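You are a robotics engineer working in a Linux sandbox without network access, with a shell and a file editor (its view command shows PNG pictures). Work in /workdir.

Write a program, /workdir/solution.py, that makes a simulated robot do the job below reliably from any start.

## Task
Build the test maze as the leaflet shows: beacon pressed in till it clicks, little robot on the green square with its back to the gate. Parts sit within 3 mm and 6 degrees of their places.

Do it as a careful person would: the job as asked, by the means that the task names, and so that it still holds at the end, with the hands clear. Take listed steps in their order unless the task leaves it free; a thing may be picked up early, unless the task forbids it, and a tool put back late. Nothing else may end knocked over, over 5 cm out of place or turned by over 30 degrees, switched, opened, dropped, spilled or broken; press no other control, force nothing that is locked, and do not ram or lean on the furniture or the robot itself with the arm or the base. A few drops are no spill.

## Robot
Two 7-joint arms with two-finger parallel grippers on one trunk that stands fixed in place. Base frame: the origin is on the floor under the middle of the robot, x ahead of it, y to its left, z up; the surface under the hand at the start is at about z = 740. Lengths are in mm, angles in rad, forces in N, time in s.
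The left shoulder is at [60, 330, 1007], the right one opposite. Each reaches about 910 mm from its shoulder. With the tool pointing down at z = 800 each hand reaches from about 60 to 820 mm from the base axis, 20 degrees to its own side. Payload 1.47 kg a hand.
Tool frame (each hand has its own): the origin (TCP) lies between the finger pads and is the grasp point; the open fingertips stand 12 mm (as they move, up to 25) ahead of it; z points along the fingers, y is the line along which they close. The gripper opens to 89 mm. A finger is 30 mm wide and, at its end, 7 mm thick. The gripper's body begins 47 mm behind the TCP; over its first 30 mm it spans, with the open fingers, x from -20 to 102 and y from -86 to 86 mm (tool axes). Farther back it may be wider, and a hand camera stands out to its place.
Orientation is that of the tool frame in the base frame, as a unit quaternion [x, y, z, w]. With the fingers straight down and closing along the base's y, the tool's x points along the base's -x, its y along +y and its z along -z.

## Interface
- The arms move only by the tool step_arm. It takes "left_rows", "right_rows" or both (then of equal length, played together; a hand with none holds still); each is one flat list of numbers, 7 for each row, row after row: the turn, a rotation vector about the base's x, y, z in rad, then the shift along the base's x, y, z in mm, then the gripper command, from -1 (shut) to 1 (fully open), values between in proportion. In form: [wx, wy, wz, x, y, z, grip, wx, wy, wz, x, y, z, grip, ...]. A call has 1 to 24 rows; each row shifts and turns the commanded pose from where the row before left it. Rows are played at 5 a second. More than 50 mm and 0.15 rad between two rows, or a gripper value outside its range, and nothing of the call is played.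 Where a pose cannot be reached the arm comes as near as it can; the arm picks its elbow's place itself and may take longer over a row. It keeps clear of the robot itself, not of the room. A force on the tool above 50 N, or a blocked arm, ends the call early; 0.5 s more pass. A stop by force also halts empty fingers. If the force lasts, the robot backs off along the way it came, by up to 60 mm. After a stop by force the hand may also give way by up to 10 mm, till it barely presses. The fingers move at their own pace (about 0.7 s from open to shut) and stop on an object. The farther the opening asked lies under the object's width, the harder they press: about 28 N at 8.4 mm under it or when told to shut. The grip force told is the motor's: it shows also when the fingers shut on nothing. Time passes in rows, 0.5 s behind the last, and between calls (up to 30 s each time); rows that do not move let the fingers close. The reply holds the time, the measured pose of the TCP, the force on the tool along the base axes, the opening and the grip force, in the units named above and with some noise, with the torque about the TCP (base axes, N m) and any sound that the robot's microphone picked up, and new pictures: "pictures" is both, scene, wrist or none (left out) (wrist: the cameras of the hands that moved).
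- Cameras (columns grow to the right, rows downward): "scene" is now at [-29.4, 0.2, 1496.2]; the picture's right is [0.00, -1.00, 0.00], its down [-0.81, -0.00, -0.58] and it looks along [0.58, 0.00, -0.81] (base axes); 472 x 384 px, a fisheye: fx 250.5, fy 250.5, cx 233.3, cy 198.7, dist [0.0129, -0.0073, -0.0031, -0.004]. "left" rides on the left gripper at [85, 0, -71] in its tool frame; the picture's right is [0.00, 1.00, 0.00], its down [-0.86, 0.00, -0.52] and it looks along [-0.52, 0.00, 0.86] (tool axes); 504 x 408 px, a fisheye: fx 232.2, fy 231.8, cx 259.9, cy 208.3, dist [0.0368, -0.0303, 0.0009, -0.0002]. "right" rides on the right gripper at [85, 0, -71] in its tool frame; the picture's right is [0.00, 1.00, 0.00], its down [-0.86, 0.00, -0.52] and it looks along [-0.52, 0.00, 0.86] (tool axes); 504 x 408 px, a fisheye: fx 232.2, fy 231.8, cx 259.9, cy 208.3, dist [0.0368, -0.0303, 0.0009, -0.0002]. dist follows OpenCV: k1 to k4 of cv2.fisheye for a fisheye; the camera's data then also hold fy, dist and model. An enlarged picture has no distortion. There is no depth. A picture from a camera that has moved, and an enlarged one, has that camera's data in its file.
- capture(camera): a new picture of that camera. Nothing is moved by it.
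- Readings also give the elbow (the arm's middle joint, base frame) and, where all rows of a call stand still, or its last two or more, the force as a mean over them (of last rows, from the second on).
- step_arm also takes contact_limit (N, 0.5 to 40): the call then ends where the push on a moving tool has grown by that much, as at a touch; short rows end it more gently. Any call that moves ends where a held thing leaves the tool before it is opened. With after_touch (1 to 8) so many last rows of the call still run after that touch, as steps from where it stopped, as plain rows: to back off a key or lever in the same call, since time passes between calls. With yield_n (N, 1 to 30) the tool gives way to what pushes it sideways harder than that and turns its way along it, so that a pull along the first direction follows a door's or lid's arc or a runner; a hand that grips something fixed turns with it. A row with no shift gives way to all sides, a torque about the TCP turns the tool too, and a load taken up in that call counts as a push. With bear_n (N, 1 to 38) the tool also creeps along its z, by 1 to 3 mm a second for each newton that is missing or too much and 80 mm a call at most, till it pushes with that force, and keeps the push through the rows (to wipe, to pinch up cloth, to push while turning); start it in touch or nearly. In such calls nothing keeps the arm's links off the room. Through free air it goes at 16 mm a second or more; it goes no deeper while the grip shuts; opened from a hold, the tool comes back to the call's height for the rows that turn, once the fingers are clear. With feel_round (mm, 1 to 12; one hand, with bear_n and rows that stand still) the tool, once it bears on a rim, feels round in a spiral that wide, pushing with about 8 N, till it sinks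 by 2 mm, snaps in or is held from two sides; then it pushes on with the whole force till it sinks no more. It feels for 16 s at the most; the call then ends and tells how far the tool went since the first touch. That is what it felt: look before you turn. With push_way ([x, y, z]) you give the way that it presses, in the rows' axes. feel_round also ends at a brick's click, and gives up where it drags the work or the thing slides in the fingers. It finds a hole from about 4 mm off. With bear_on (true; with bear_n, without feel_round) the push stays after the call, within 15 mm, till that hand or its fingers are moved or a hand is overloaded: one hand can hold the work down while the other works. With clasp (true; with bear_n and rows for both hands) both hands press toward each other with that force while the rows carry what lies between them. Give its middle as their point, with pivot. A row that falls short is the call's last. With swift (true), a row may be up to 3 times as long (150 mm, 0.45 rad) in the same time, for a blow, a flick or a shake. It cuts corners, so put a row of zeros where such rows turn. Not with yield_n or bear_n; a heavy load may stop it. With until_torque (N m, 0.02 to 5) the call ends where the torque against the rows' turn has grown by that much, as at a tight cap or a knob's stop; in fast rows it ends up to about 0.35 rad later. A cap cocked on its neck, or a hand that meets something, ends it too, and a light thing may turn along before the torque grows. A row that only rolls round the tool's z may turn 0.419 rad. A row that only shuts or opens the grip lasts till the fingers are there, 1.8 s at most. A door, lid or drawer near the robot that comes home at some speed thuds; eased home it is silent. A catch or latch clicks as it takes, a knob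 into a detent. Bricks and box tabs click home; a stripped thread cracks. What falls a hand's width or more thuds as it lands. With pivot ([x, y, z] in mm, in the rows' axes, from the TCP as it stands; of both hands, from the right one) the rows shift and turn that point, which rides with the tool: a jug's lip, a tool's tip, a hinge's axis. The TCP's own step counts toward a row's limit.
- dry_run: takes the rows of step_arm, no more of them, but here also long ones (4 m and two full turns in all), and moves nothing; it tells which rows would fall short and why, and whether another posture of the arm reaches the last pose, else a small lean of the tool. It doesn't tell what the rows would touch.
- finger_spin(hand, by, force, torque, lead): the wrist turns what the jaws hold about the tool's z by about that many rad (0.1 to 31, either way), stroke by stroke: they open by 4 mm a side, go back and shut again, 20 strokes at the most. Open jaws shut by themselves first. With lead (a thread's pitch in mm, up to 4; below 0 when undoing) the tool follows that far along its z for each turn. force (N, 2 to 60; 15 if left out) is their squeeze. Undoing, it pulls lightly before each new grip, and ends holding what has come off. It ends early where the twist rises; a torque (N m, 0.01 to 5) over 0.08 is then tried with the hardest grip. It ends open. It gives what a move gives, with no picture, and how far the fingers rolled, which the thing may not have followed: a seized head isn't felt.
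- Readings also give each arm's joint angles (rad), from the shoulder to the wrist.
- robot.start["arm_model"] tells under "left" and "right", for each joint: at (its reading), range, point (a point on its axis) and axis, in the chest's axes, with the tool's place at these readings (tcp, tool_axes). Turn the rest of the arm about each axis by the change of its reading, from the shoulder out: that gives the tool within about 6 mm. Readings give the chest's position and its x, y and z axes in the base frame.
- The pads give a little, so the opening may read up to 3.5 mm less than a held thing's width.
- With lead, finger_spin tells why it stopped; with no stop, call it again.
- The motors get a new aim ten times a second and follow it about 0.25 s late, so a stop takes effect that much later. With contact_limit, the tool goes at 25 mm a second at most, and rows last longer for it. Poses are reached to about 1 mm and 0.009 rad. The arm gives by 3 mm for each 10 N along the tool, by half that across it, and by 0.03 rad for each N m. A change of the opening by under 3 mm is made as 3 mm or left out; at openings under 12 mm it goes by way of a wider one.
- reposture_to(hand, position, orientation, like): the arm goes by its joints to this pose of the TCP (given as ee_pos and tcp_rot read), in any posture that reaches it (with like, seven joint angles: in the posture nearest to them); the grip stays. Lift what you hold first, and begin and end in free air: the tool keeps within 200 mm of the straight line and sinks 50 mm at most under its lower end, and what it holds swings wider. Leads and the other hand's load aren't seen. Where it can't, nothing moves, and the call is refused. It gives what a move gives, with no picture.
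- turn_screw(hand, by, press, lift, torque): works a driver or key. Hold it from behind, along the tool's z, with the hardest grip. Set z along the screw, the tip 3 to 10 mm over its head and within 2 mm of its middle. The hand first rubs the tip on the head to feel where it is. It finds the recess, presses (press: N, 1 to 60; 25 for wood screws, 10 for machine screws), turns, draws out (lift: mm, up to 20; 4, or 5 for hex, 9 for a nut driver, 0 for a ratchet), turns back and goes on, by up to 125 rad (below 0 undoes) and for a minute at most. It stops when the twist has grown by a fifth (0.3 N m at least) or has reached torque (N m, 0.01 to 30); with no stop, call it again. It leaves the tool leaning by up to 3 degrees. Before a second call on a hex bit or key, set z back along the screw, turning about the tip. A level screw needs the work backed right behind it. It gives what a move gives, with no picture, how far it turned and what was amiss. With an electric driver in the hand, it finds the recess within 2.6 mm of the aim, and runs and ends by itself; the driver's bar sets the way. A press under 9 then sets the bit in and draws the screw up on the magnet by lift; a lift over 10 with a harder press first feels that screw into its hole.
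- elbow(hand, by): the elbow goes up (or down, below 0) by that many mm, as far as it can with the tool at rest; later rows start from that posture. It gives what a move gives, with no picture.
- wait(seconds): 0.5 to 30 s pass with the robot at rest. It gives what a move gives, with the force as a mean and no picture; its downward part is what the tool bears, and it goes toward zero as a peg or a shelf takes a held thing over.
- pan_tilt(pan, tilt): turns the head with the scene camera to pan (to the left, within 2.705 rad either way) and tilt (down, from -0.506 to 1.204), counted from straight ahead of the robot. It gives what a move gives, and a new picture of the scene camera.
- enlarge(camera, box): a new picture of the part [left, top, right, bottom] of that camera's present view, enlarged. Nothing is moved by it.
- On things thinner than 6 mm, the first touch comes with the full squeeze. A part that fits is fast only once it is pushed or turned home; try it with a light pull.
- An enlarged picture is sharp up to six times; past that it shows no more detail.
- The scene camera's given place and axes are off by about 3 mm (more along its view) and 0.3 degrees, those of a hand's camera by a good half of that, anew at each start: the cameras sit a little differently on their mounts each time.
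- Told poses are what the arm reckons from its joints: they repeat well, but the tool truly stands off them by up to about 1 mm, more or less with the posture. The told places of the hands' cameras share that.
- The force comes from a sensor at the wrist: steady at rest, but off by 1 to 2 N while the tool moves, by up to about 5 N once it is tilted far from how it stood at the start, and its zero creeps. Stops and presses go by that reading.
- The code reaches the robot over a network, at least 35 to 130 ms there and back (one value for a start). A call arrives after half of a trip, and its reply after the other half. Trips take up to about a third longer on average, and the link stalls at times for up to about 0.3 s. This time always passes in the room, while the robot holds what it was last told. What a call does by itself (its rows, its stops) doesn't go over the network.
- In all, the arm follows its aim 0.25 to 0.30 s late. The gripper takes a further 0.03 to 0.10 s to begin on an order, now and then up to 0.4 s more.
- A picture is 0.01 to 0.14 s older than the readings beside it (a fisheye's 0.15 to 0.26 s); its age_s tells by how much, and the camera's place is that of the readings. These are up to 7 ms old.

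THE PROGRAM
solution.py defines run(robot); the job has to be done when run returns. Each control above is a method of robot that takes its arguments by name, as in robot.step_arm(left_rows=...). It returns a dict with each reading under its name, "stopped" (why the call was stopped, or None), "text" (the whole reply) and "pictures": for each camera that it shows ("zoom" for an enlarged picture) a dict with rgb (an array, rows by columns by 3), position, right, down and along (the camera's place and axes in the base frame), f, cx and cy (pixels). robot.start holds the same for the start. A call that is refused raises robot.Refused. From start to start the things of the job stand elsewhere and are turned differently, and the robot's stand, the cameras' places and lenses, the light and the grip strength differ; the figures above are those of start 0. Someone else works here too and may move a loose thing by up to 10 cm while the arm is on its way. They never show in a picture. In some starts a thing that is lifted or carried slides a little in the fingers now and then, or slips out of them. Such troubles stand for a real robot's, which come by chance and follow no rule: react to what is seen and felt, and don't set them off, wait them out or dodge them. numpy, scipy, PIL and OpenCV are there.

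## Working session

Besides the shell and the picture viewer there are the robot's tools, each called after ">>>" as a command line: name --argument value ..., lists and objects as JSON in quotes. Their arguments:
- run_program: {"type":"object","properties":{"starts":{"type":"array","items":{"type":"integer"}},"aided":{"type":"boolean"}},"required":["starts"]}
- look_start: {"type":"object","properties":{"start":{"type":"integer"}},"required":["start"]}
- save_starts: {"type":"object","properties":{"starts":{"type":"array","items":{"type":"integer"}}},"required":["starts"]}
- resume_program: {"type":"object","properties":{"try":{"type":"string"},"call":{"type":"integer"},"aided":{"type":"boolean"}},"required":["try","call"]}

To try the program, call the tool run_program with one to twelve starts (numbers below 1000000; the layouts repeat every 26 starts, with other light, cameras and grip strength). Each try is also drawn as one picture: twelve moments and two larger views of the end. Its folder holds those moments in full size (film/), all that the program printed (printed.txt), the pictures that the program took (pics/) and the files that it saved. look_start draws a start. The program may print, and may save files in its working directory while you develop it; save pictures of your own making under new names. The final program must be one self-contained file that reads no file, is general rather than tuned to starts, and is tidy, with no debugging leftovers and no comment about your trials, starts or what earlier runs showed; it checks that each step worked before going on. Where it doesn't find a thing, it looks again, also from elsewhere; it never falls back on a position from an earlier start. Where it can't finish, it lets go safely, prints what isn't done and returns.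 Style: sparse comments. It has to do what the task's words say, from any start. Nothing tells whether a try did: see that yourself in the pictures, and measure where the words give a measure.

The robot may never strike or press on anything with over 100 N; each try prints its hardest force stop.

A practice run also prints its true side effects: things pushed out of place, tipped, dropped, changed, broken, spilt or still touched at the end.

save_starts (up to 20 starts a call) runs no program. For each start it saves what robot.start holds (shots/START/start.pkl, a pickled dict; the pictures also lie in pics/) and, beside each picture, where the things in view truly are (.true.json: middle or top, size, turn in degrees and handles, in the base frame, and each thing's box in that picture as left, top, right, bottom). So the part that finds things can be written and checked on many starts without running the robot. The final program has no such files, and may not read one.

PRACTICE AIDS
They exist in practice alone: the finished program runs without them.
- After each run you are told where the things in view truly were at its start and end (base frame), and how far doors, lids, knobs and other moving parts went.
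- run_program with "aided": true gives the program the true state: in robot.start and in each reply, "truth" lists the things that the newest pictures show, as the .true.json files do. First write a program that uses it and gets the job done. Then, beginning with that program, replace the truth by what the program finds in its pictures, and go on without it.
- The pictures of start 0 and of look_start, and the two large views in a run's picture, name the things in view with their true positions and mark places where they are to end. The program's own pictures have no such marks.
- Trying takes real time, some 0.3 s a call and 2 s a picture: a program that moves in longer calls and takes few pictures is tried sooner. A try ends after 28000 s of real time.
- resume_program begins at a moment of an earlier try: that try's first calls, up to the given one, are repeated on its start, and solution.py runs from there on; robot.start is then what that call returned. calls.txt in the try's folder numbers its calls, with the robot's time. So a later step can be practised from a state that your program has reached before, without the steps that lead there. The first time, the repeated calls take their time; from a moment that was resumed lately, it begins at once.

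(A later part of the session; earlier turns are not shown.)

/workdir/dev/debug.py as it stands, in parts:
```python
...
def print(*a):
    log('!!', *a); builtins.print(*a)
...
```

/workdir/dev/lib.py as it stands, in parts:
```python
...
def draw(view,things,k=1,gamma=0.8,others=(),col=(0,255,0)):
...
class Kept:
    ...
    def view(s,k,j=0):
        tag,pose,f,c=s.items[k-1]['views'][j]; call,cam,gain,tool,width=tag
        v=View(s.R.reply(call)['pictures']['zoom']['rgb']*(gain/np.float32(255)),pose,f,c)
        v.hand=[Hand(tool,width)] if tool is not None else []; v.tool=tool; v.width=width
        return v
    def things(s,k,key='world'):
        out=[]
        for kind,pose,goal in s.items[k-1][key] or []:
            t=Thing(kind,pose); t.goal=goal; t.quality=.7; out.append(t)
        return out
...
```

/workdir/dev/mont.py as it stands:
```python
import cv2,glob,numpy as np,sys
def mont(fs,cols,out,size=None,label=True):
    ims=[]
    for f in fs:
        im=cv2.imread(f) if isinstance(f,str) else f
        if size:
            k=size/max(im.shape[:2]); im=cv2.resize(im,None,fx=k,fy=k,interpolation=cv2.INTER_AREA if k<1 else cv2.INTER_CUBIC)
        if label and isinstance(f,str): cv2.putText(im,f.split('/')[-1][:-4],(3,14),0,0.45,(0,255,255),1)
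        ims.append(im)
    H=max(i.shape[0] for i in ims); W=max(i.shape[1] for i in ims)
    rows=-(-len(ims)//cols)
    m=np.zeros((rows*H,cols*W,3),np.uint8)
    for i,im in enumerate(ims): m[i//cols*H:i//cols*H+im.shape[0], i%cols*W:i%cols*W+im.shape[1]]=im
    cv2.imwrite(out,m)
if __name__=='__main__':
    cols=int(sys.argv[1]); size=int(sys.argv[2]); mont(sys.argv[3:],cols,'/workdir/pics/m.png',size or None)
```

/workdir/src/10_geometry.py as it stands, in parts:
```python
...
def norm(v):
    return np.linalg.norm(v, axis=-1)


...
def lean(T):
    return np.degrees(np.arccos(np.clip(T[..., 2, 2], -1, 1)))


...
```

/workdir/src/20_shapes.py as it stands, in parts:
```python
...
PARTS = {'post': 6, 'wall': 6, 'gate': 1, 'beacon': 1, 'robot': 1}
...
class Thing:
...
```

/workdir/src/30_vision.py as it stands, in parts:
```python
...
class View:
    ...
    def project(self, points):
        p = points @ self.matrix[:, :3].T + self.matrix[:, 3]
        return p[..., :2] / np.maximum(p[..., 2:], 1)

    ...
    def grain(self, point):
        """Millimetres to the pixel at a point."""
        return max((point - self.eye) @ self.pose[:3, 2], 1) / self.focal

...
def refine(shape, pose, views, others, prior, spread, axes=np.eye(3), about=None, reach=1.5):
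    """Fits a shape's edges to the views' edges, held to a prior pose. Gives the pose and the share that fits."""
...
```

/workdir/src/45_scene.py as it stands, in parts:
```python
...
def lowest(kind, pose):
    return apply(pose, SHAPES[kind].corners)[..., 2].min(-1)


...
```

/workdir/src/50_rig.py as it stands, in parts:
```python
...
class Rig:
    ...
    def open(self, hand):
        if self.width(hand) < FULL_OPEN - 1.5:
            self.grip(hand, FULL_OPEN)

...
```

```bash
cd /workdir && export OMP_NUM_THREADS=1 && cat > /tmp/a.py <<'E'
exec(open('/workdir/dev/lib.py').read())
import collections
st=collections.defaultdict(list); shown=0
for d in sorted(glob.glob('/workdir/runs/02[45]*')):
    K=Kept(d); table=K.items[0]['world'][0][1][2,3]-15
    for k,it in enumerate(K.items,1):
        if it['name']=='before' and it['radius']<80:
            th=K.things(k+1); ps=[t for t in th if t.kind in PARTS and norm(t.middle-it['point'])<8]
            if not ps: continue
            p=ps[0]
            if abs(lowest(p.kind,p.pose)-table)>2.5: continue
            v=K.view(k); o=[t for t in th if t is not p]
            q,sh=refine(p.shape,p.pose,[v],o,p.pose,(5,5,5,0.2,0.2,3))
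            q,sh=refine(p.shape,q,[v],o,q,(5,5,5,0.2,0.2,3))
            st[p.kind+('L' if lean(p.pose)>45 else '')].append((lowest(p.kind,q)-table,lowest(p.kind,p.pose)-table,sh,norm(v.eye-p.middle)))
            if p.kind=='beacon' and sh>0.7 and shown<1 and v.grain(p.middle)<.3:
                shown+=1; im=draw(v,[Thing('beacon',q)],4); uv=v.project(p.middle)*4; cv2.imwrite('/workdir/pics/m.png',im[max(0,int(uv[1])-650):int(uv[1])+650,int(uv[0])-400:int(uv[0])+400])
for k,v in st.items(): print(k,len(v),np.mean(v,0),np.std(v,0))
print(np.array(st['beaconL'])[:,0])
E
python3 /tmp/a.py
```

```text
post 78 [  0.77   0.26   0.88 158.07] [0.59 0.19 0.05 6.53]
beaconL 21 [ -1.8   -0.6    0.76 160.21] [ 0.97  0.34  0.05 12.28]
wall 69 [ -0.07  -0.02   0.91 157.4 ] [0.63 0.29 0.06 7.72]
robot 8 [ -0.8   -0.47   0.55 159.31] [0.56 0.33 0.07 5.5 ]
gateL 1 [  0.78   0.18   0.67 157.55] [0. 0. 0. 0.]
gate 8 [ -0.37  -0.27   0.86 156.26] [0.38 0.18 0.07 5.94]
postL 4 [  1.55   0.43   0.86 167.74] [ 0.41  0.2   0.06 16.69]
wallL 6 [ -0.41  -0.25   0.79 148.78] [0.75 0.44 0.06 7.15]
[-1.94 -2.62 -1.59 -1.92 -0.69 -2.59 -2.25 -2.41 -1.21 -2.19 -2.17 -1.9   0.06 -1.17 -2.08 -0.97 -1.42  0.17 -3.71 -1.5  -3.68]
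```

View /workdir/pics/m.png

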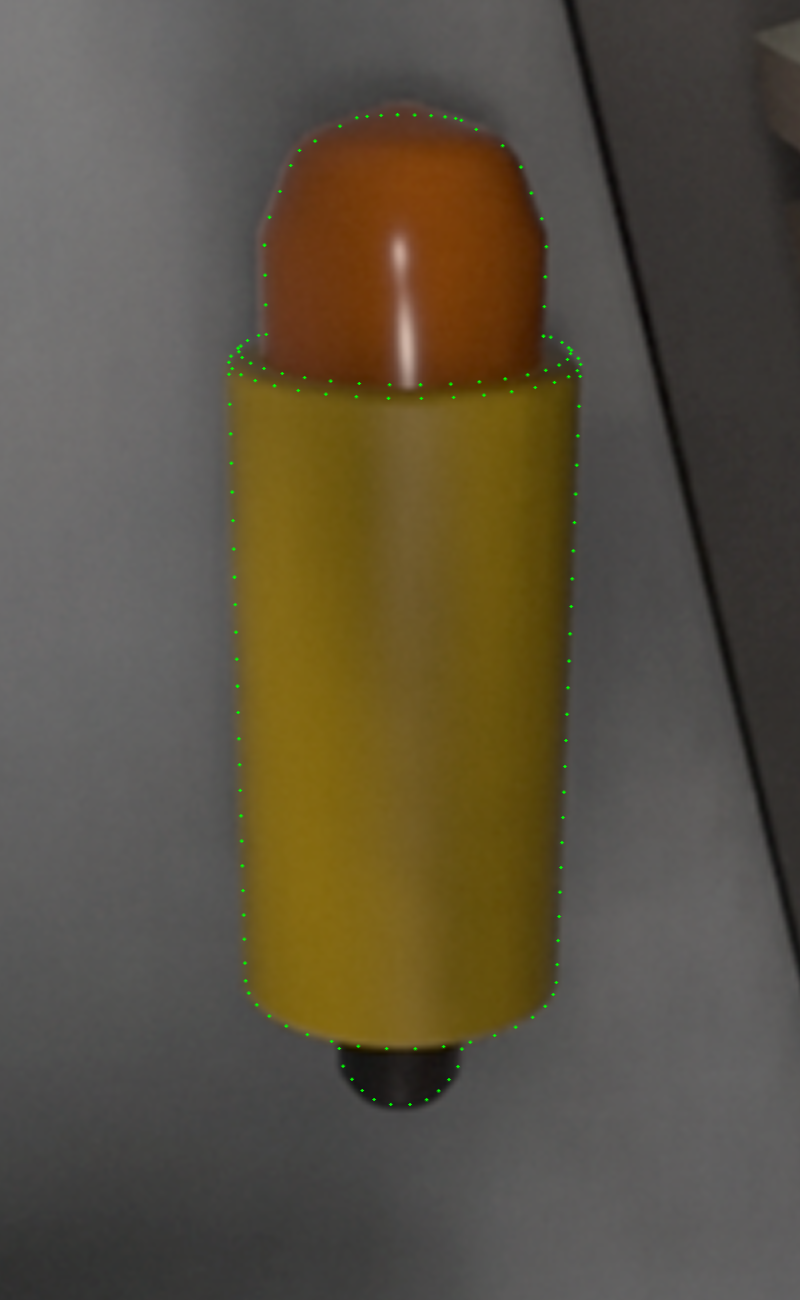

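```bash
cd /workdir && wc -l src/*.py && cat src/10_geometry.py src/20_shapes.py
```

```text
   116 src/10_geometry.py
   299 src/20_shapes.py
   373 src/30_vision.py
   150 src/40_arm.py
   332 src/45_scene.py
   160 src/50_rig.py
   333 src/60_plan.py
   672 src/70_job.py
  2435 total
"""Builds the test maze from its leaflet: posts, beacon, walls, little robot, gate."""
import collections
import contextlib
import itertools

import cv2
import numpy as np
from scipy.spatial import ConvexHull
from scipy.spatial.transform import Rotation

X, Y, Z = np.eye(3)
HANDS = ('left', 'right')
RNG = np.random.default_rng(0)


# ---------------------------------------------------------------- frames

def frame(p=(0, 0, 0), R=None):
    """A 4 x 4 pose, or a stack of them."""
    p = np.asarray(p, float)
    R = np.eye(3) if R is None else np.asarray(R)
    T = np.zeros(np.broadcast_shapes(p.shape[:-1], R.shape[:-2]) + (4, 4))
    T[..., :3, :3], T[..., :3, 3], T[..., 3, 3] = R, p, 1
    return T


def rotation(vector):
    vector = np.asarray(vector, float)
    return Rotation.from_rotvec(vector.reshape(-1, 3)).as_matrix().reshape(vector.shape + (3,))


def turn(axis, degrees):
    return frame(R=rotation(np.radians(degrees)[..., None] * axis))


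def rotvec(R):
    return Rotation.from_matrix(R.reshape(-1, 3, 3)).as_rotvec().reshape(R.shape[:-1])


def inverse(T):
    R = np.swapaxes(T[..., :3, :3], -1, -2)
    return frame(-(R @ T[..., :3, 3:])[..., 0], R)


def apply(T, points):
    return points @ np.swapaxes(T[..., :3, :3], -1, -2) + T[..., None, :3, 3]


def shifted(T, vector):
    return frame(vector) @ T


def nudged(T, steps, about):
    """T shifted by steps[..., :3] and turned by steps[..., 3:] about a point."""
    R = rotation(steps[..., 3:])
    return frame(about + steps[..., :3] - R @ about, R) @ T


def difference(A, B):
    """The shift and the rotation vector that take pose B to pose A."""
    return A[..., :3, 3] - B[..., :3, 3], rotvec(A[..., :3, :3] @ np.swapaxes(B[..., :3, :3], -1, -2))


def apart(A, B):
    """About how far, in mm, two poses put a thing of a part's size apart."""
    shift, twist = difference(A, B)
    return norm(shift) + 40 * norm(twist)


def distinct(poses, count, spacing):
    """The first few poses that are not close to an earlier one."""
    chosen = []
    while len(poses) and len(chosen) < count:
        chosen.append(poses[0])
        poses = poses[apart(poses, poses[0]) > spacing]
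    return chosen


def norm(v):
    return np.linalg.norm(v, axis=-1)


def unit(v):
    return v / (norm(v)[..., None] + 1e-12)


def ramp(value, low, high):
    return np.clip((value - low) / (high - low), 0, 1)


def combinations(*values):
    return np.array(list(itertools.product(*values)), float)


def heading(T):
    return np.degrees(np.arctan2(T[1, 0], T[0, 0]))


def lean(T):
    return np.degrees(np.arccos(np.clip(T[..., 2, 2], -1, 1)))


def levelled(T):
    return frame(T[:3, 3]) @ turn(Z, heading(T))


def pointing_down(position, yaw):
    return frame(position) @ turn(Z, yaw) @ turn(Y, 180)


def around(point, radius, height):
    """Points that bound an upright cylinder about a point."""
    angles = np.arange(8) * np.pi / 4
    return point + np.array([(radius * np.cos(a), radius * np.sin(a), z) for a in angles for z in span(height)])


# ---------------------------------------------------------------- shapes

GREY, RED, GREEN, YELLOW, ORANGE, BLUE, WOOD, DARK, PLAIN = range(9)
PITCH, SLAB, HEIGHT, PEG = 84.0, 15.0, 36.0, 10.0


class Solid:
    """A convex piece with one colour, and perhaps another on top."""

    def __init__(self, points, colour, top=None):
        self.points = np.array(points, float)
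        planes = ConvexHull(self.points).equations
        self.planes = planes[np.unique(planes.round(4) + 0.0, axis=0, return_index=True)[1]]
        on = abs(self.planes[:, :3] @ self.points.T + self.planes[:, 3:]) < 1e-4
        self.faces, self.edges = [], []
        for plane, mask in zip(self.planes, on):
            normal, corners = plane[:3], self.points[mask]
            spokes = corners - corners.mean(0)
            order = np.argsort(np.arctan2(np.cross(spokes[0], spokes) @ normal, spokes @ spokes[0]))
            self.faces.append((corners[order], normal, top if top is not None and normal[2] > 0.99 else colour))
        for i, j in itertools.combinations(range(len(on)), 2):
            ends = self.points[on[i] & on[j]]
            if len(ends) >= 2:
                along = ends @ np.cross(self.planes[i, :3], self.planes[j, :3])
                self.edges.append((ends[[along.argmin(), along.argmax()]], self.planes[i, :3], self.planes[j, :3]))


def ring(x, y, z):
    return [(a, b, z) for a in x for b in y]


def block(x, y, z, colour, top=None):
    return Solid(ring(x, y, z[0]) + ring(x, y, z[1]), colour, top)


def prism(outline, z, colour):
    return Solid([(x, y, h) for x, y in outline for h in z], colour)


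def lathe(profile, colour, T=np.eye(4), sides=36):
    angles = np.arange(sides) * 2 * np.pi / sides
    points = [(r * np.cos(a), r * np.sin(a), z) for r, z in profile for a in angles]
    return Solid(apply(T, np.array(points)), colour)


def span(half, middle=0.0):
    return middle - half, middle + half


def boxes_of(*extents):
    """Boxes, given by their x, y and z ranges, as poses and half sizes."""
    extents = np.sort(np.array(extents, float), -1)
    return frame(extents.mean(-1)), (extents[..., 1] - extents[..., 0]) / 2


class Shape:
    """Convex solids, sampled along their edges and over their faces, and boxes that bound them."""

    def __init__(self, solids, extents, spacing=2.0):
        self.solids = solids
        self.boxes, self.halves = boxes_of(*extents)
        self.corners = np.vstack([s.points for s in solids])
        self.middle = (self.corners.min(0) + self.corners.max(0)) / 2
        self.radius = norm(self.corners - self.middle).max()
        count = max(len(s.planes) for s in solids)
        self.planes = np.array([s.planes[np.arange(count) % len(s.planes)] for s in solids])
        edges, spots = [], []
        for solid in solids:
            for (a, b), left, right in solid.edges:
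                n = max(1, round(norm(b - a) / spacing))
                for t in (np.arange(n) + 0.5) / n:
                    edges.append([*(a + t * (b - a)), *unit(b - a), *left, *right, norm(b - a) / n])
            for corners, normal, colour in solid.faces:
                if colour < DARK:
                    spots += [[*p, *normal, area, colour] for p, area in face_spots(corners, normal, 2 * spacing)]
        edges, spots = np.array(edges), np.array(spots).reshape(-1, 8)
        self.edges = edges[~self.inside(edges[:, :3] + 0.03 * unit(edges[:, 6:9] + edges[:, 9:12]))]
        self.spots = spots[~self.inside(spots[:, :3] + 0.03 * spots[:, 3:6])]

    def inside(self, points):
        inside = np.zeros(len(points), bool)
        for solid in self.solids:
            inside |= (points @ solid.planes[:, :3].T + solid.planes[:, 3]).max(1) < -0.005
        return inside


def face_spots(corners, normal, spacing):
    sides = np.roll(corners, -1, 0) - corners
    u = unit(sides[norm(sides).argmax()])
    axes = np.array([u, np.cross(normal, u)])
    flat = (corners - corners[0]) @ axes.T
    low, size = flat.min(0), np.ptp(flat, axis=0)
    counts = np.maximum(1, np.round(size / spacing)).astype(int)
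    grid = (np.indices(counts).reshape(2, -1).T + 0.5) / counts * size + low
    points = corners[0] + grid @ axes
    keep = (np.cross(sides, points[:, None] - corners) @ normal).min(1) > -1e-6
    return [(p, size.prod() / counts.prod()) for p in points[keep]]


def post_solids(x=0.0, y=0.0, peg=True):
    solids = [block(span(4.5, x), span(4.5, y), (0, 35), GREY, RED)]
    for a, b in itertools.product((-1, 1), repeat=2):
        wide = (x + 2.4 * a, x + 8 * a), (y + 2.4 * b, y + 8 * b)
        narrow = (x + 3.5 * a, x + 8 * a), (y + 3.5 * b, y + 8 * b)
        solids.append(Solid(ring(*wide, 0) + ring(*wide, 34.8) + ring(*narrow, HEIGHT), GREY))
    if peg:
        solids.append(Solid(ring(span(5), span(5), 0) + ring(span(5), span(5), -8.5)
                            + ring(span(3.5), span(3.5), -PEG), GREY))
    return solids


def wall_shape(side, top):
    solids = [block(span(33.4), span(5), (0, HEIGHT), side, top)]
    for a in (-1, 1):
        solids.append(Solid(ring((33.4 * a, 37 * a), span(2), 34.7) + ring((33.4 * a, 37 * a), span(2), 5.2)
                            + ring((33.4 * a, 34.5 * a), span(1), 1.2), side))
    return Shape(solids, [(span(33.4), span(5), (0, HEIGHT)), (span(37), span(2), (0, HEIGHT))])


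def beacon_shape():
    return Shape([lathe([(12, 0), (12, 46.8), (11.3, 47.5)], YELLOW),
                  lathe([(9.4, 47.5), (9.4, 55.3), (7.2, 60.2), (3.7, 62.2)], ORANGE, sides=20),
                  lathe([(4.8, 0), (4.8, -7.3), (3, -9.8)], DARK, sides=12)],
                 [(span(12), span(12), (0, 47.5)), (span(9), span(9), (47.5, 62)), (span(5), span(5), (-PEG, 0))])


def robot_shape():
    plate = [(x, y * s) for x, y in ((-25.5, 16), (13.7, 16), (25.5, 8)) for s in (-1, 1)]
    solids = [block((-21.5, 8.2), span(11.8), (5, 51.2), BLUE), prism(plate, (3.4, 5), BLUE),
              block((-19.7, -8.2), span(4), (51.2, 52), GREY),
              prism([(-8.2, -10.3), (-8.2, 10.3), (6.4, 0)], (51.2, 52), GREY)]
    for s in (-1, 1):
        solids.append(lathe([(11, -2.3), (11, 2.3)], DARK, frame((-8.5, 19.7 * s, 11)) @ turn(X, 90), 16))
        solids.append(block(span(3, 17.5), span(2.3, 6.6 * s), (5, 9), DARK))
    return Shape(solids, [((-21.7, 8.3), span(12), (0, 52)), (span(11, -8.5), span(22.5), (0, 22)),
                          (span(25.5), span(16), (0, 9))])


def node(row, column):
    """A grid point in the board's frame; rows count from the gate's side, columns from the left."""
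    return np.array([(row - 1.5) * PITCH, (2 - column) * PITCH, 0])


def slot(a, b):
    return frame((node(*a) + node(*b)) / 2) @ turn(Z, 90 * (a[0] == b[0]))


NODES = list(itertools.product(range(4), range(5)))
HOLES = [n for n in NODES if 0 < n[0] < 3 and 0 < n[1] < 4]
LINKS = [(a, b) for a in NODES for b in ((a[0] + 1, a[1]), (a[0], a[1] + 1)) if b in NODES]
INNER = [link for link in LINKS if link[0] in HOLES or link[1] in HOLES]
GATEWAY = ((0, 0), (0, 1))
START, SOCKET = node(0.5, 0.5), node(2.5, 0.5)


def board_shape():
    solids = [block(span(144), span(186), (-SLAB, 0), DARK)]
    extents = [(span(144), span(186), (-SLAB, 0))]
    for s in (-1, 1):
        extents += [(span(11), (186 * s, 206 * s), (-SLAB, 3 - SLAB)), (span(5), span(5, 196 * s), (-SLAB, 6 - SLAB))]
        solids.append(block(*extents[-2], PLAIN))
    for n in NODES:
        x, y, _ = node(*n)
        if n in HOLES:
            solids.append(block(span(5.3, x), span(5.3, y), (0, 0.02), DARK))
        else:
            solids += post_solids(x, y, peg=False)
            extents.append((span(8, x), span(8, y), (0, HEIGHT)))
    for a, b in LINKS:
        if (a, b) not in INNER + [GATEWAY]:
            x, y, _ = slot(a, b)[:3, 3]
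            halves = (5, 33.4) if a[0] == b[0] else (33.4, 5)
            extents.append((span(halves[0], x), span(halves[1], y), (0, HEIGHT)))
            solids.append(block(*extents[-1], GREY, RED))
    for (x, y, _), half, z, colour in ((START, 31, 0.02, GREEN), (SOCKET, 31, 0.02, YELLOW),
                                       (SOCKET, 15, 0.06, DARK), (SOCKET, 5.3, 0.1, DARK)):
        solids.append(block(span(half, x), span(half, y), (z - 0.02, z), colour))
    return Shape(solids, extents, spacing=4.0)


def leaflet_shape():
    """A sheet on a wedge; z runs up the sheet. Only its margin has a sure colour, which ends at its edge."""
    shape = Shape([Solid([(x, y, z) for x, z in ((0, 0), (0, 297), (4, -2), (133, 74)) for y in span(210)], GREY)],
                  [((0, 133), span(210), (-3, 297))], spacing=4.0)
    _, y, z, facing = shape.spots[:, :4].T
    sides, foot = shape.spots[(facing < -0.99) & (abs(y) > 202)], shape.spots[(facing < -0.99) & (z < 8)]
    beyond = np.vstack([sides, foot]) * (1, 1, 1, 1, 1, 1, -1, 1)
    beyond[:len(sides), 1] += 8 * np.sign(sides[:, 1])
    beyond[len(sides):, 2] -= 8
    shape.spots = np.vstack([sides, foot, beyond])
    shape.edges = shape.edges[shape.edges[:, 0] < 0.1]
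    return shape


def plain_shape(extent, colour, spacing, extents=None):
    return Shape([block(*extent, colour)], extents or [extent], spacing)


SHAPES = {
    'post': Shape(post_solids(), [(span(8), span(8), (0, HEIGHT)), (span(5), span(5), (-PEG, 0))]),
    'wall': wall_shape(GREY, RED),
    'gate': wall_shape(GREEN, GREEN),
    'beacon': beacon_shape(),
    'robot': robot_shape(),
    'board': board_shape(),
    'post holder': plain_shape((span(100), span(50), (0, 16)), WOOD, 6),
    'wall holder': plain_shape((span(139), span(44), (0, 8)), WOOD, 6,
                               [(span(139), span(44), (0, 8)), (span(133), span(30), (0, 14))]),
    'leaflet': leaflet_shape(),
}
PARTS = {'post': 6, 'wall': 6, 'gate': 1, 'beacon': 1, 'robot': 1}
SYMMETRY = {'post': 4, 'wall': 2, 'gate': 2, 'beacon': 180, 'robot': 1}


def twins(kind, pose):
    """The poses in which a part looks the same."""
    return pose @ turn(Z, np.arange(SYMMETRY[kind]) * 360 / SYMMETRY[kind])


def nearest_twin(kind, pose, other):
    poses = twins(kind, pose)
    return poses[norm(difference(poses, other)[1]).argmin()]


def misfit(kind, pose, place):
    """How far a part is from a place, in mm and in degrees."""
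    pose, middle = nearest_twin(kind, pose, place), SHAPES[kind].middle[None]
    return norm(apply(pose, middle) - apply(place, middle))[0], np.degrees(norm(difference(pose, place)[1]))


class Thing:
    def __init__(self, kind, pose, shape=None):
        self.kind, self.pose, self.shape = kind, pose, shape or SHAPES[kind]
        self.goal, self.misses = None, []
        self.score, self.quality = 0.0, 0.0

    @property
    def middle(self):
        return apply(self.pose, self.shape.middle[None])[0]

    def __str__(self):
        return f'{self.kind} at {self.middle.round().astype(int).tolist()}'


def boxes_in(things):
    if not things:
        return np.zeros((0, 4, 4)), np.zeros((0, 3))
    return (np.concatenate([t.pose @ t.shape.boxes for t in things]),
            np.concatenate([t.shape.halves for t in things]))


def clearance(boxes, halves, others, cap=10.0, sweep=(0, 0, 0)):
    """The gap, up to cap, between each set of boxes and some things, all along a straight sweep."""
    least = np.full(len(boxes), cap)
    if not len(boxes):
        return least
    fixed, sizes = boxes_in(others)
    halves, sweep = np.broadcast_to(halves, boxes.shape[:-2] + (3,)), np.broadcast_to(sweep, (len(boxes), 3))
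    extent, fixed_extent = ((abs(b[..., :3, :3]) @ h[..., None])[..., 0] for b, h in ((boxes, halves), (fixed, sizes)))
    low = boxes[..., :3, 3] - extent - cap + np.minimum(sweep, 0)[:, None]
    high = boxes[..., :3, 3] + extent + cap + np.maximum(sweep, 0)[:, None]
    fixed_low, fixed_high = fixed[:, :3, 3] - fixed_extent, fixed[:, :3, 3] + fixed_extent
    for j in np.flatnonzero(((low.min((0, 1)) < fixed_high) & (high.max((0, 1)) > fixed_low)).all(1)):
        n, k = np.nonzero(((low < fixed_high[j]) & (high > fixed_low[j])).all(2) & (least > -6)[:, None])
        A, way = inverse(fixed[j]) @ boxes[n, k], sweep[n] @ fixed[j, :3, :3]
        gaps = separation(A, halves[n, k], sizes[j], way, np.eye(3))
        close = gaps < cap
        n, k, A, way = n[close], k[close], A[close], way[close]
        own = np.swapaxes(A[:, :3, :3], 1, 2)
        edges = np.concatenate([np.broadcast_to(np.eye(3), own.shape), unit(way)[:, None]], 1)
        axes = np.concatenate([own, np.cross(own[:, :, None], edges[:, None]).reshape(-1, 12, 3)], 1)
        np.minimum.at(least, n, np.maximum(gaps[close], separation(A, halves[n, k], sizes[j], way, axes)))
    return least


def separation(boxes, halves, size, sweep, axes):
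    """The widest gap along any of the axes between swept boxes and a box about the origin."""
    usable, axes = norm(axes) > 0.05, unit(axes)
    reach = (abs(axes @ boxes[:, :3, :3]) @ halves[..., None])[..., 0] + abs(axes) @ size
    apart, way = (axes @ boxes[:, :3, 3:])[..., 0], (axes @ sweep[..., None])[..., 0]
    return np.where(usable, np.maximum(apart + np.minimum(way, 0), -apart - np.maximum(way, 0)) - reach, -1e9).max(1)


def part_clearance(kind, poses, others, **options):
    return clearance(poses[:, None] @ SHAPES[kind].boxes, SHAPES[kind].halves, others, **options)


def distance(points, things):
    """How far each point is from the nearest of some things."""
    least = np.full(points.shape[:-1], 1e4)
    for box, half in zip(*boxes_in(things)):
        least = np.minimum(least, norm(np.maximum(abs((points - box[:3, 3]) @ box[:3, :3]) - half, 0)))
    return least


def bottoms(boxes, halves):
    return boxes[..., 2, 3] - (abs(boxes[..., 2, :3]) * halves).sum(-1)
```

```bash
cd /workdir && cat src/30_vision.py
```

```text
# ---------------------------------------------------------------- pictures

def blur(image, sigma):
    return cv2.GaussianBlur(image, (0, 0), sigma)


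def grown(mask, pixels):
    return cv2.dilate(mask, cv2.getStructuringElement(cv2.MORPH_ELLIPSE, (2 * pixels + 1,) * 2))


def sample(image, uv):
    uv = uv.astype(np.float32)
    return cv2.remap(image, uv[..., 0], uv[..., 1], cv2.INTER_LINEAR, borderMode=cv2.BORDER_REPLICATE)


def colour_maps(image):
    """How well each pixel fits each colour, in a picture balanced so that the table is neutral."""
    hue, saturation, value = cv2.split(cv2.cvtColor(image + np.float32(0.01), cv2.COLOR_RGB2HSV))
    hue = np.where(hue > 300, hue - 360, hue)

    def band(a, b, c, d):
        return np.minimum(ramp(hue, a, b), ramp(hue, d, c))

    lit = ramp(value, 0.05, 0.09)
    maps = [band(-20, 5, 70, 95) * ramp(saturation, 0.05, 0.14) * ramp(saturation, 0.52, 0.42),
            band(-30, -18, 13, 19) * ramp(saturation, 0.33, 0.48),
            band(72, 88, 150, 175) * ramp(saturation, 0.12, 0.22) * ramp(saturation * value, 0.02, 0.04),
            band(36, 41, 58, 68) * ramp(saturation, 0.4, 0.58),
            band(11, 16, 28, 34) * ramp(saturation, 0.72, 0.84),
            band(185, 200, 240, 260) * ramp(saturation, 0.2, 0.38),
            band(18, 24, 40, 46) * ramp(saturation, 0.38, 0.48) * ramp(saturation, 0.92, 0.8)]
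    return np.dstack([m * lit for m in maps] + [ramp(value, 0.3, 0.2)]).astype(np.float32)


class View:
    """A pinhole picture. `known` marks, colour by colour, what things already found account for."""

    def __init__(self, image, pose, focal, centre, valid=None, known=None):
        self.image, self.pose, self.focal, self.centre = image, pose, focal, np.array(centre, float)
        self.size = np.array(image.shape[1::-1])
        self.valid = np.ones(image.shape[:2], np.float32) if valid is None else valid
        self.known = np.zeros(image.shape[:2] + (PLAIN + 1,), np.uint8) if known is None else known
        self.hand, self.floor = [], None

    @property
    def eye(self):
        return self.pose[:3, 3]

    @property
    def matrix(self):
        K = np.array([[self.focal, 0, self.centre[0]], [0, self.focal, self.centre[1]], [0, 0, 1]])
        return K @ inverse(self.pose)[:3]

    def project(self, points):
        p = points @ self.matrix[:, :3].T + self.matrix[:, 3]
        return p[..., :2] / np.maximum(p[..., 2:], 1)

    def rays(self, uv):
        xy = (np.asarray(uv, float) - self.centre) / self.focal
        return np.concatenate([xy, np.ones_like(xy[..., :1])], -1) @ self.pose[:3, :3].T

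    def on_level(self, uv, z):
        rays = self.rays(uv)
        return self.eye + rays * (z - self.eye[2]) / np.minimum(rays[..., 2:], -0.05)

    def grain(self, point):
        """Millimetres to the pixel at a point."""
        return max((point - self.eye) @ self.pose[:3, 2], 1) / self.focal

    def shows(self, points, margin=0):
        uv = self.project(points)
        inside = ((uv >= margin) & (uv <= self.size - 1 - margin)).all(-1)
        u, v = np.moveaxis(np.clip(uv, 0, self.size - 1).astype(int), -1, 0)
        return inside & (self.valid[v, u] > 0.5)

    def patch(self, point, radius, grain):
        """The surroundings of a point at about that many millimetres to the pixel."""
        own = self.grain(point)
        stretch = norm(point - self.eye) / (own * self.focal)
        middle, reach = self.project(point), 1.15 * radius * stretch / own + 3
        low = np.clip(middle - reach, 0, self.size).astype(int)
        high = np.clip(middle + reach, 0, self.size).astype(int)
        scale = min(1.0, own / grain)
        if ((high - low) * scale).min() < 6:
            return None

        def cut(image):
            image = np.ascontiguousarray(image[low[1]:high[1], low[0]:high[0]])
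            layers = [cv2.resize(c, None, fx=scale, fy=scale, interpolation=cv2.INTER_AREA) for c in cv2.split(image)]
            return cv2.merge(layers)

        patch = View(cut(self.image), self.pose, self.focal * scale, (self.centre - low + 0.5) * scale - 0.5,
                     cut(self.valid), cut(self.known))
        patch.hand, patch.floor = self.hand, self.floor
        return patch

    def ahead(self, corners):
        """The part of a polygon that lies in front of the camera."""
        depths = (corners - self.eye) @ self.pose[:3, 2] - 15
        if depths.min() > 0:
            return corners
        kept = []
        for a, b, s, t in zip(corners, np.roll(corners, -1, 0), depths, np.roll(depths, -1)):
            kept += [a] * int(s > 0) + ([a + (b - a) * s / (s - t)] if s * t < 0 else [])
        return np.array(kept)

    def mark(self, things, margin=1.5):
        """Notes which colours these things put where."""
        for thing in things:
            layers = {}
            for solid in thing.shape.solids:
                for corners, normal, colour in solid.faces:
                    corners = self.ahead(apply(thing.pose, corners))
                    if len(corners) and (self.eye - corners[0]) @ thing.pose[:3, :3] @ normal > 0:
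                        colour = PLAIN if thing.kind == 'leaflet' else colour
                        layers.setdefault(colour, []).append(np.clip(self.project(corners), -3e4, 3e4))
            pixels = int(np.clip(round(margin / self.grain(thing.middle)), 1, 12))
            for colour, outlines in layers.items():
                points = np.vstack(outlines)
                low = np.clip(points.min(0) - pixels - 1, 0, self.size).astype(int)
                high = np.clip(points.max(0) + pixels + 2, 0, self.size).astype(int)
                if (high > low).all():
                    layer = np.zeros((high - low)[::-1], np.uint8)
                    for outline in outlines:
                        cv2.fillConvexPoly(layer, np.round((outline - low) * 8).astype(np.int32), 255, shift=3)
                    self.known[low[1]:high[1], low[0]:high[0], colour] |= grown(layer, pixels)
        known = self.known[::4, ::4]
        ground = (known[..., DARK] > 0) & (known.sum(2) == 255) & (self.valid[::4, ::4] > 0.5)
        if ground.sum() > 50:
            self.floor = np.percentile(self.image[::4, ::4][ground].mean(1), 80)

    def evidence(self):
        """Per colour: +1 where it shows unexplained, 0 where a known thing may hide it, else -1.

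        Two more layers hold the strength and the doubled direction of unexplained edges."""
        image = blur(self.image, 0.7)
        colours, known = colour_maps(image), self.known.astype(np.float32) / 255
        unsure = 0.0
        if self.floor:
            unsure = known[..., DARK] * colours[..., GREY] * ramp(image.mean(2) / self.floor, 1.7, 1.3)
            colours[..., GREY] -= unsure
        explained = np.maximum((colours * known[..., :PLAIN])[..., :WOOD].max(2), known[..., PLAIN])
        explained = np.maximum(explained, known[..., GREY] * (1 - colours[..., RED:WOOD].max(2)))
        fresh = colours[..., :DARK] * (1 - known[..., :DARK]) * (1 - known[..., PLAIN:])
        faces = fresh - (1 - colours[..., :DARK]) * (1 - explained[..., None])
        faces[..., GREY] = np.minimum(faces[..., GREY] + 0.7 * unsure, fresh[..., GREY])
        root = np.sqrt(image)
        gx, gy = cv2.Sobel(root, -1, 1, 0) / 8, cv2.Sobel(root, -1, 0, 1) / 8
        xx, yy, xy = (gx * gx).mean(2), (gy * gy).mean(2), (gx * gy).mean(2)
        gain = 1 / (np.maximum(xx + yy, 0.5 * grown(xx + yy, 1)) + 0.012 ** 2) * (1 - explained)
        edges = np.dstack([(xx - yy) * gain, 2 * xy * gain])
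        return np.dstack([faces, edges]) * self.valid[..., None]


def mosaic(tiles, level, xs, ys, grain):
    """Pictures from one place, joined into one that looks straight down."""
    eye = tiles[0].eye
    pose = frame(eye, np.array([-Y, -X, -Z]).T)
    size = int((ys[1] - ys[0]) / grain), int((xs[1] - xs[0]) / grain)
    whole = View(np.zeros(size[::-1] + (3,), np.float32), pose, (eye[2] - level) / grain,
                 ((ys[1] - eye[1]) / grain, (xs[1] - eye[0]) / grain))
    total = np.zeros(size[::-1], np.float32)
    for tile in tiles:
        warp = whole.matrix[:, :3] @ np.linalg.inv(tile.matrix[:, :3])
        u, v = (np.minimum(np.arange(n), np.arange(n)[::-1]).astype(np.float32) for n in tile.size)
        weight = cv2.warpPerspective(np.outer(v, u) * (tile.focal / 1000) ** 3, warp, size).astype(np.float32)
        whole.image += cv2.warpPerspective(tile.image, warp, size) * weight[..., None]
        total += weight
    whole.image /= total[..., None] + 1e-9
    whole.valid = cv2.erode((total > 0).astype(np.float32), np.ones((9, 9)))
    whole.hand = tiles[0].hand
    return whole


# ---------------------------------------------------------------- fitting shapes to pictures

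def blocked(points, eye, planes, slack):
    """Which points convex solids, grown by slack, hide from the eye."""
    if not len(planes) or not len(points):
        return np.zeros(len(points), bool)
    normals = planes[..., :3].reshape(-1, 3).T.astype(np.float32)
    start = (points.astype(np.float32) @ normals).reshape(len(points), *planes.shape[:2]) + planes[..., 3] - slack
    end = planes[..., :3] @ eye + planes[..., 3] - slack
    with np.errstate(divide='ignore', invalid='ignore'):
        t = start / (start - end)
    enter = np.where(start > 0, np.where(end < 0, t, 2), 0).max(2)
    leave = np.where((start <= 0) & (end > 0), t, 1).min(2)
    return (enter < leave).any(1)


def box_planes(boxes, halves):
    normals = np.concatenate([boxes[:, :3, :3], -boxes[:, :3, :3]], 2).transpose(0, 2, 1)
    offsets = -(normals @ boxes[:, :3, 3:])[..., 0] - np.tile(halves, 2)
    return np.concatenate([normals, offsets[..., None]], 2)


def in_sight(shape, pose, points, view, others):
    """Which of a shape's points are seen, past itself, the hand and other things."""
    world = apply(pose, points)
    seen = view.shows(world, 3)
    boxes, halves = boxes_in(list(others) + view.hand)
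    middle = apply(pose, shape.middle[None])[0]
    line = view.eye - middle
    along = np.clip((boxes[:, :3, 3] - middle) @ line / (line @ line), 0, 1)
    near = norm(middle + along[:, None] * line - boxes[:, :3, 3]) < shape.radius + norm(halves)
    towards = world[seen] + 2.0 * unit(view.eye - world[seen])
    seen[seen] = ~blocked(towards, view.eye, box_planes(boxes[near], halves[near]), 0.3)
    seen[seen] = ~blocked(points[seen], apply(inverse(pose), view.eye[None])[0], shape.planes, -0.02)
    return seen


def outline(edges, eyes):
    """Which edge samples show as lines from each eye: creases and silhouettes."""
    left, right = (eyes @ edges[:, k:k + 3].T > (edges[:, :3] * edges[:, k:k + 3]).sum(1) for k in (6, 9))
    sharp = (edges[:, 6:9] * edges[:, 9:12]).sum(1) < 0.75
    return (left ^ right) | (left & right & sharp)


def thinned(rows, weights, count):
    """About `count` of the rows, drawn evenly by weight, and the weight each stands for."""
    if len(rows) <= count:
        return rows, weights
    marks = (np.arange(count) + 0.5) / count * weights.sum()
    order = np.argsort((np.arange(len(rows)) * 0.618034) % 1)
    return rows[order[np.searchsorted(np.cumsum(weights[order]), marks)]], np.full(count, weights.sum() / count)


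class Matcher:
    """Rates poses of a shape near a point against some views."""
    COLOUR_WEIGHT = np.array([0.6, 3, 1.5, 1.5, 2.5, 1.5, 1])
    EDGE_WEIGHT = 3.0

    def __init__(self, views, point, radius, grain):
        patches = [view.patch(point, radius, grain) for view in views]
        self.layers = [(p, np.pad(p.evidence(), ((1, 1), (1, 1), (0, 0)))) for p in patches if p is not None]
        self.samples, self.local = [], False

    def choose(self, shape, count, pose=None, others=(), tint=1.0):
        """Picks the samples to use; with a pose, those seen at that pose. Tint weighs colours against edges."""
        self.samples, self.local = [], pose is not None
        for view, _ in self.layers:
            spots, edges = shape.spots, shape.edges
            if pose is not None:
                eye = apply(inverse(pose), view.eye[None])
                spots = spots[((eye - spots[:, :3]) * spots[:, 3:6]).sum(1) > 0]
                edges = edges[outline(edges, eye)[0]]
                spots = spots[in_sight(shape, pose, spots[:, :3], view, others)]
                edges = edges[in_sight(shape, pose, edges[:, :3], view, others)]
            spots, areas = thinned(spots, abs(spots[:, 6]) * self.COLOUR_WEIGHT[spots[:, 7].astype(int)], count)
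            self.samples.append((spots, tint * areas * np.sign(spots[:, 6])) + thinned(edges, edges[:, 12], count))
        return self

    def rate(self, poses):
        """The score of each pose, and the most that it could have scored."""
        score, most = np.zeros(len(poses)), np.full(len(poses), 1e-9)
        for (view, maps), (spots, areas, edges, lengths) in zip(self.layers, self.samples):
            M = (view.matrix @ poses).astype(np.float32)
            eyes = apply(inverse(poses), view.eye[None])[:, 0]

            def locate(points):
                p = M[..., :3] @ points.T.astype(np.float32) + M[..., 3:]
                u, v = p[:, 0] / p[:, 2], p[:, 1] / p[:, 2]
                column = np.clip(u + 1.5, 0, maps.shape[1] - 1).astype(np.intp)
                row = np.clip(v + 1.5, 0, maps.shape[0] - 1).astype(np.intp)
                return u, v, (row * maps.shape[1] + column) * maps.shape[2]

            facing = eyes @ spots[:, 3:6].T - (spots[:, :3] * spots[:, 3:6]).sum(1)
            weights = np.maximum(facing / norm(eyes)[:, None], 0) * areas
            score += (maps.take(locate(spots[:, :3])[2] + spots[:, 7].astype(np.intp)) * weights).sum(1)
            most += abs(weights).sum(1)
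            u, v, index = locate(edges[:, :3])
            d = M[..., :3] @ edges[:, 3:6].T.astype(np.float32)
            du, dv = d[:, 0] - u * d[:, 2], d[:, 1] - v * d[:, 2]
            square = du * du + dv * dv + 1e-6
            response = (maps.take(index + DARK) * (dv * dv - du * du) - maps.take(index + DARK + 1) * 2 * du * dv) / square
            weights = outline(edges, eyes) * lengths * np.minimum(np.sqrt(square) / view.focal, 1) * self.EDGE_WEIGHT
            score += (response * weights).sum(1)
            most += weights.sum(1)
        return score, most

    def best(self, poses):
        return poses[self.ranking(poses)]

    def ranking(self, poses):
        score, most = np.hstack([self.rate(poses[i:i + 2000]) for i in range(0, len(poses) + 1, 2000)])
        return np.argsort(-score / most if self.local else -score)

    def climb(self, shape, pose, spread, rounds=5, count=150, axes=np.eye(3)):
        """Cross-entropy search about a pose; spread is in mm and degrees along the given axes."""
        about = apply(pose, shape.middle[None])[0]
        mean, deviation = np.zeros(6), np.array(spread, float) * np.repeat([1, np.pi / 180], 3)
        basis = np.kron(np.eye(2), axes).T
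        for _ in range(rounds):
            steps = mean + RNG.standard_normal((count, 6)) * deviation
            steps[0] = mean
            best = steps[self.ranking(nudged(pose, steps @ basis, about))[:count // 12]]
            mean, deviation = best.mean(0), 0.7 * best.std(0) + 0.25 * deviation
        return nudged(pose, mean @ basis, about)


def edge_offsets(view, points, tangents, reach):
    """How far from each point, across its edge, the picture has one; and how much to trust that."""
    uv = view.project(points)
    along = unit(view.project(points + 0.1 * tangents) - uv)
    across = along[:, ::-1] * (1, -1)
    steps = np.arange(-reach - 1.5, reach + 1.6, 0.5)
    lines = uv[:, None] + steps[:, None] * across[:, None]
    profile = sum(sample(view.smooth, lines + k * along[:, None]) for k in (-1.5, 0, 1.5)) / 3
    slope = norm(profile[:, 2:] - profile[:, :-2]) / np.sqrt(3)
    before, peak, after = slope[:, :-2], slope[:, 1:-1], slope[:, 2:]
    offsets = steps[2:-2] + 0.25 * (before - after) / np.minimum(before - 2 * peak + after, -1e-9)
    strength = peak ** 2 / (peak ** 2 + 0.012 ** 2) * (peak >= before) * (peak > after)
    choice = (strength * np.exp(-0.5 * np.minimum((offsets / (0.6 * reach)) ** 2, 50))).argmax(1)
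    rows = np.arange(len(uv))
    return uv, across, np.clip(offsets[rows, choice], -reach, reach), strength[rows, choice]


def refine(shape, pose, views, others, prior, spread, axes=np.eye(3), about=None, reach=1.5):
    """Fits a shape's edges to the views' edges, held to a prior pose. Gives the pose and the share that fits."""
    if about is None:
        about = apply(prior, shape.middle[None])[0]
    stiffness = np.kron(np.eye(2), axes).T / (np.array(spread) * np.repeat([1, np.pi / 180], 3))[:, None]
    sets = []
    for view in views:
        edges = shape.edges[outline(shape.edges, apply(inverse(pose), view.eye[None]))[0]]
        edges = edges[in_sight(shape, pose, edges[:, :3], view, others)]
        if len(edges) >= 6:
            if not hasattr(view, 'smooth'):
                view.smooth = blur(view.image, 0.8)
            sets.append((view, edges))
    share = 0.0
    for distance in (reach, reach, 0.7 * reach, 0.5 * reach, 0.4, 0.3, 0.3) if sets else ():
        rows, values, fits = [], [], []
        for view, edges in sets:
            points = apply(pose, edges[:, :3])
            grain = view.grain(points.mean(0))
            pixels = max(distance / grain, 1.5)
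            uv, across, offset, strength = edge_offsets(view, points, edges[:, 3:6] @ pose[:3, :3].T, round(2 * pixels) / 2)
            slope = np.stack([((view.project(points + 0.01 * e) - uv) * across).sum(1) * 100 for e in np.eye(3)], 1)
            weight = np.sqrt(strength / (1 + (2.5 * offset / pixels) ** 2)) / max(1.0, 0.25 / grain)
            rows.append(np.hstack([slope, np.cross(points - about, slope)]) * weight[:, None])
            values.append(offset * weight)
            fits.append((abs(offset) < max(0.8, 0.3 / grain)) * (strength > 0.4))
        change = pose @ inverse(prior)
        error = np.r_[apply(change, about[None])[0] - about, rotvec(change[:3, :3])]
        A, b = np.vstack(rows + [stiffness]), np.concatenate(values + [-stiffness @ error])
        pose = nudged(pose, np.linalg.solve(A.T @ A, A.T @ b), about)
        share = np.concatenate(fits).mean()
    return pose, share


def sight_axes(sight, side):
    """Two axes across a line of sight, the second near `side`, and one along it."""
    across = unit(np.cross(side, sight))
    return np.array([across, np.cross(unit(sight), across), unit(sight)]).T


def fit_held(part, view, axes, others):
    """The pose of a held part, which may have slid between the pads, and the share of its edges that show."""
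    shape, prior = part.shape, part.pose
    fits = [refine(shape, prior, [view], others, prior, (1, 1, 0.15, 0.3, 0.4, 0.3),
                   sight_axes(part.middle - view.eye, axes[:, 1]), reach=1.0)]
    matcher = Matcher([view], part.middle, shape.radius + 20, 0.7).choose(shape, 200, prior, others, tint=0)
    slides = RNG.standard_normal((6000, 6)) * (4, 0, 4, 0, 0.14, 0) * RNG.uniform(0.3, 1.5, (6000, 1))
    for pose in distinct(matcher.best(nudged(prior, slides @ np.kron(np.eye(2), axes).T, part.middle))[:300], 5, 3):
        pose = matcher.climb(shape, pose, (1, 0, 1, 0, 2, 0), 3, 100, axes)
        pose, share = refine(shape, pose, [view], others, pose, (1.5, 0.5, 1.5, 0.5, 2, 0.5), axes, reach=1.0)
        pose = nearest_twin('beacon', pose, prior) if part.kind == 'beacon' else pose
        fits.append((pose, share - 0.08 - 0.004 * apart(pose, prior)))
    log('  fits', [(round(float(apart(p, prior)), 1), round(float(s), 2)) for p, s in fits])
    return max(fits, key=lambda fit: fit[1])
```

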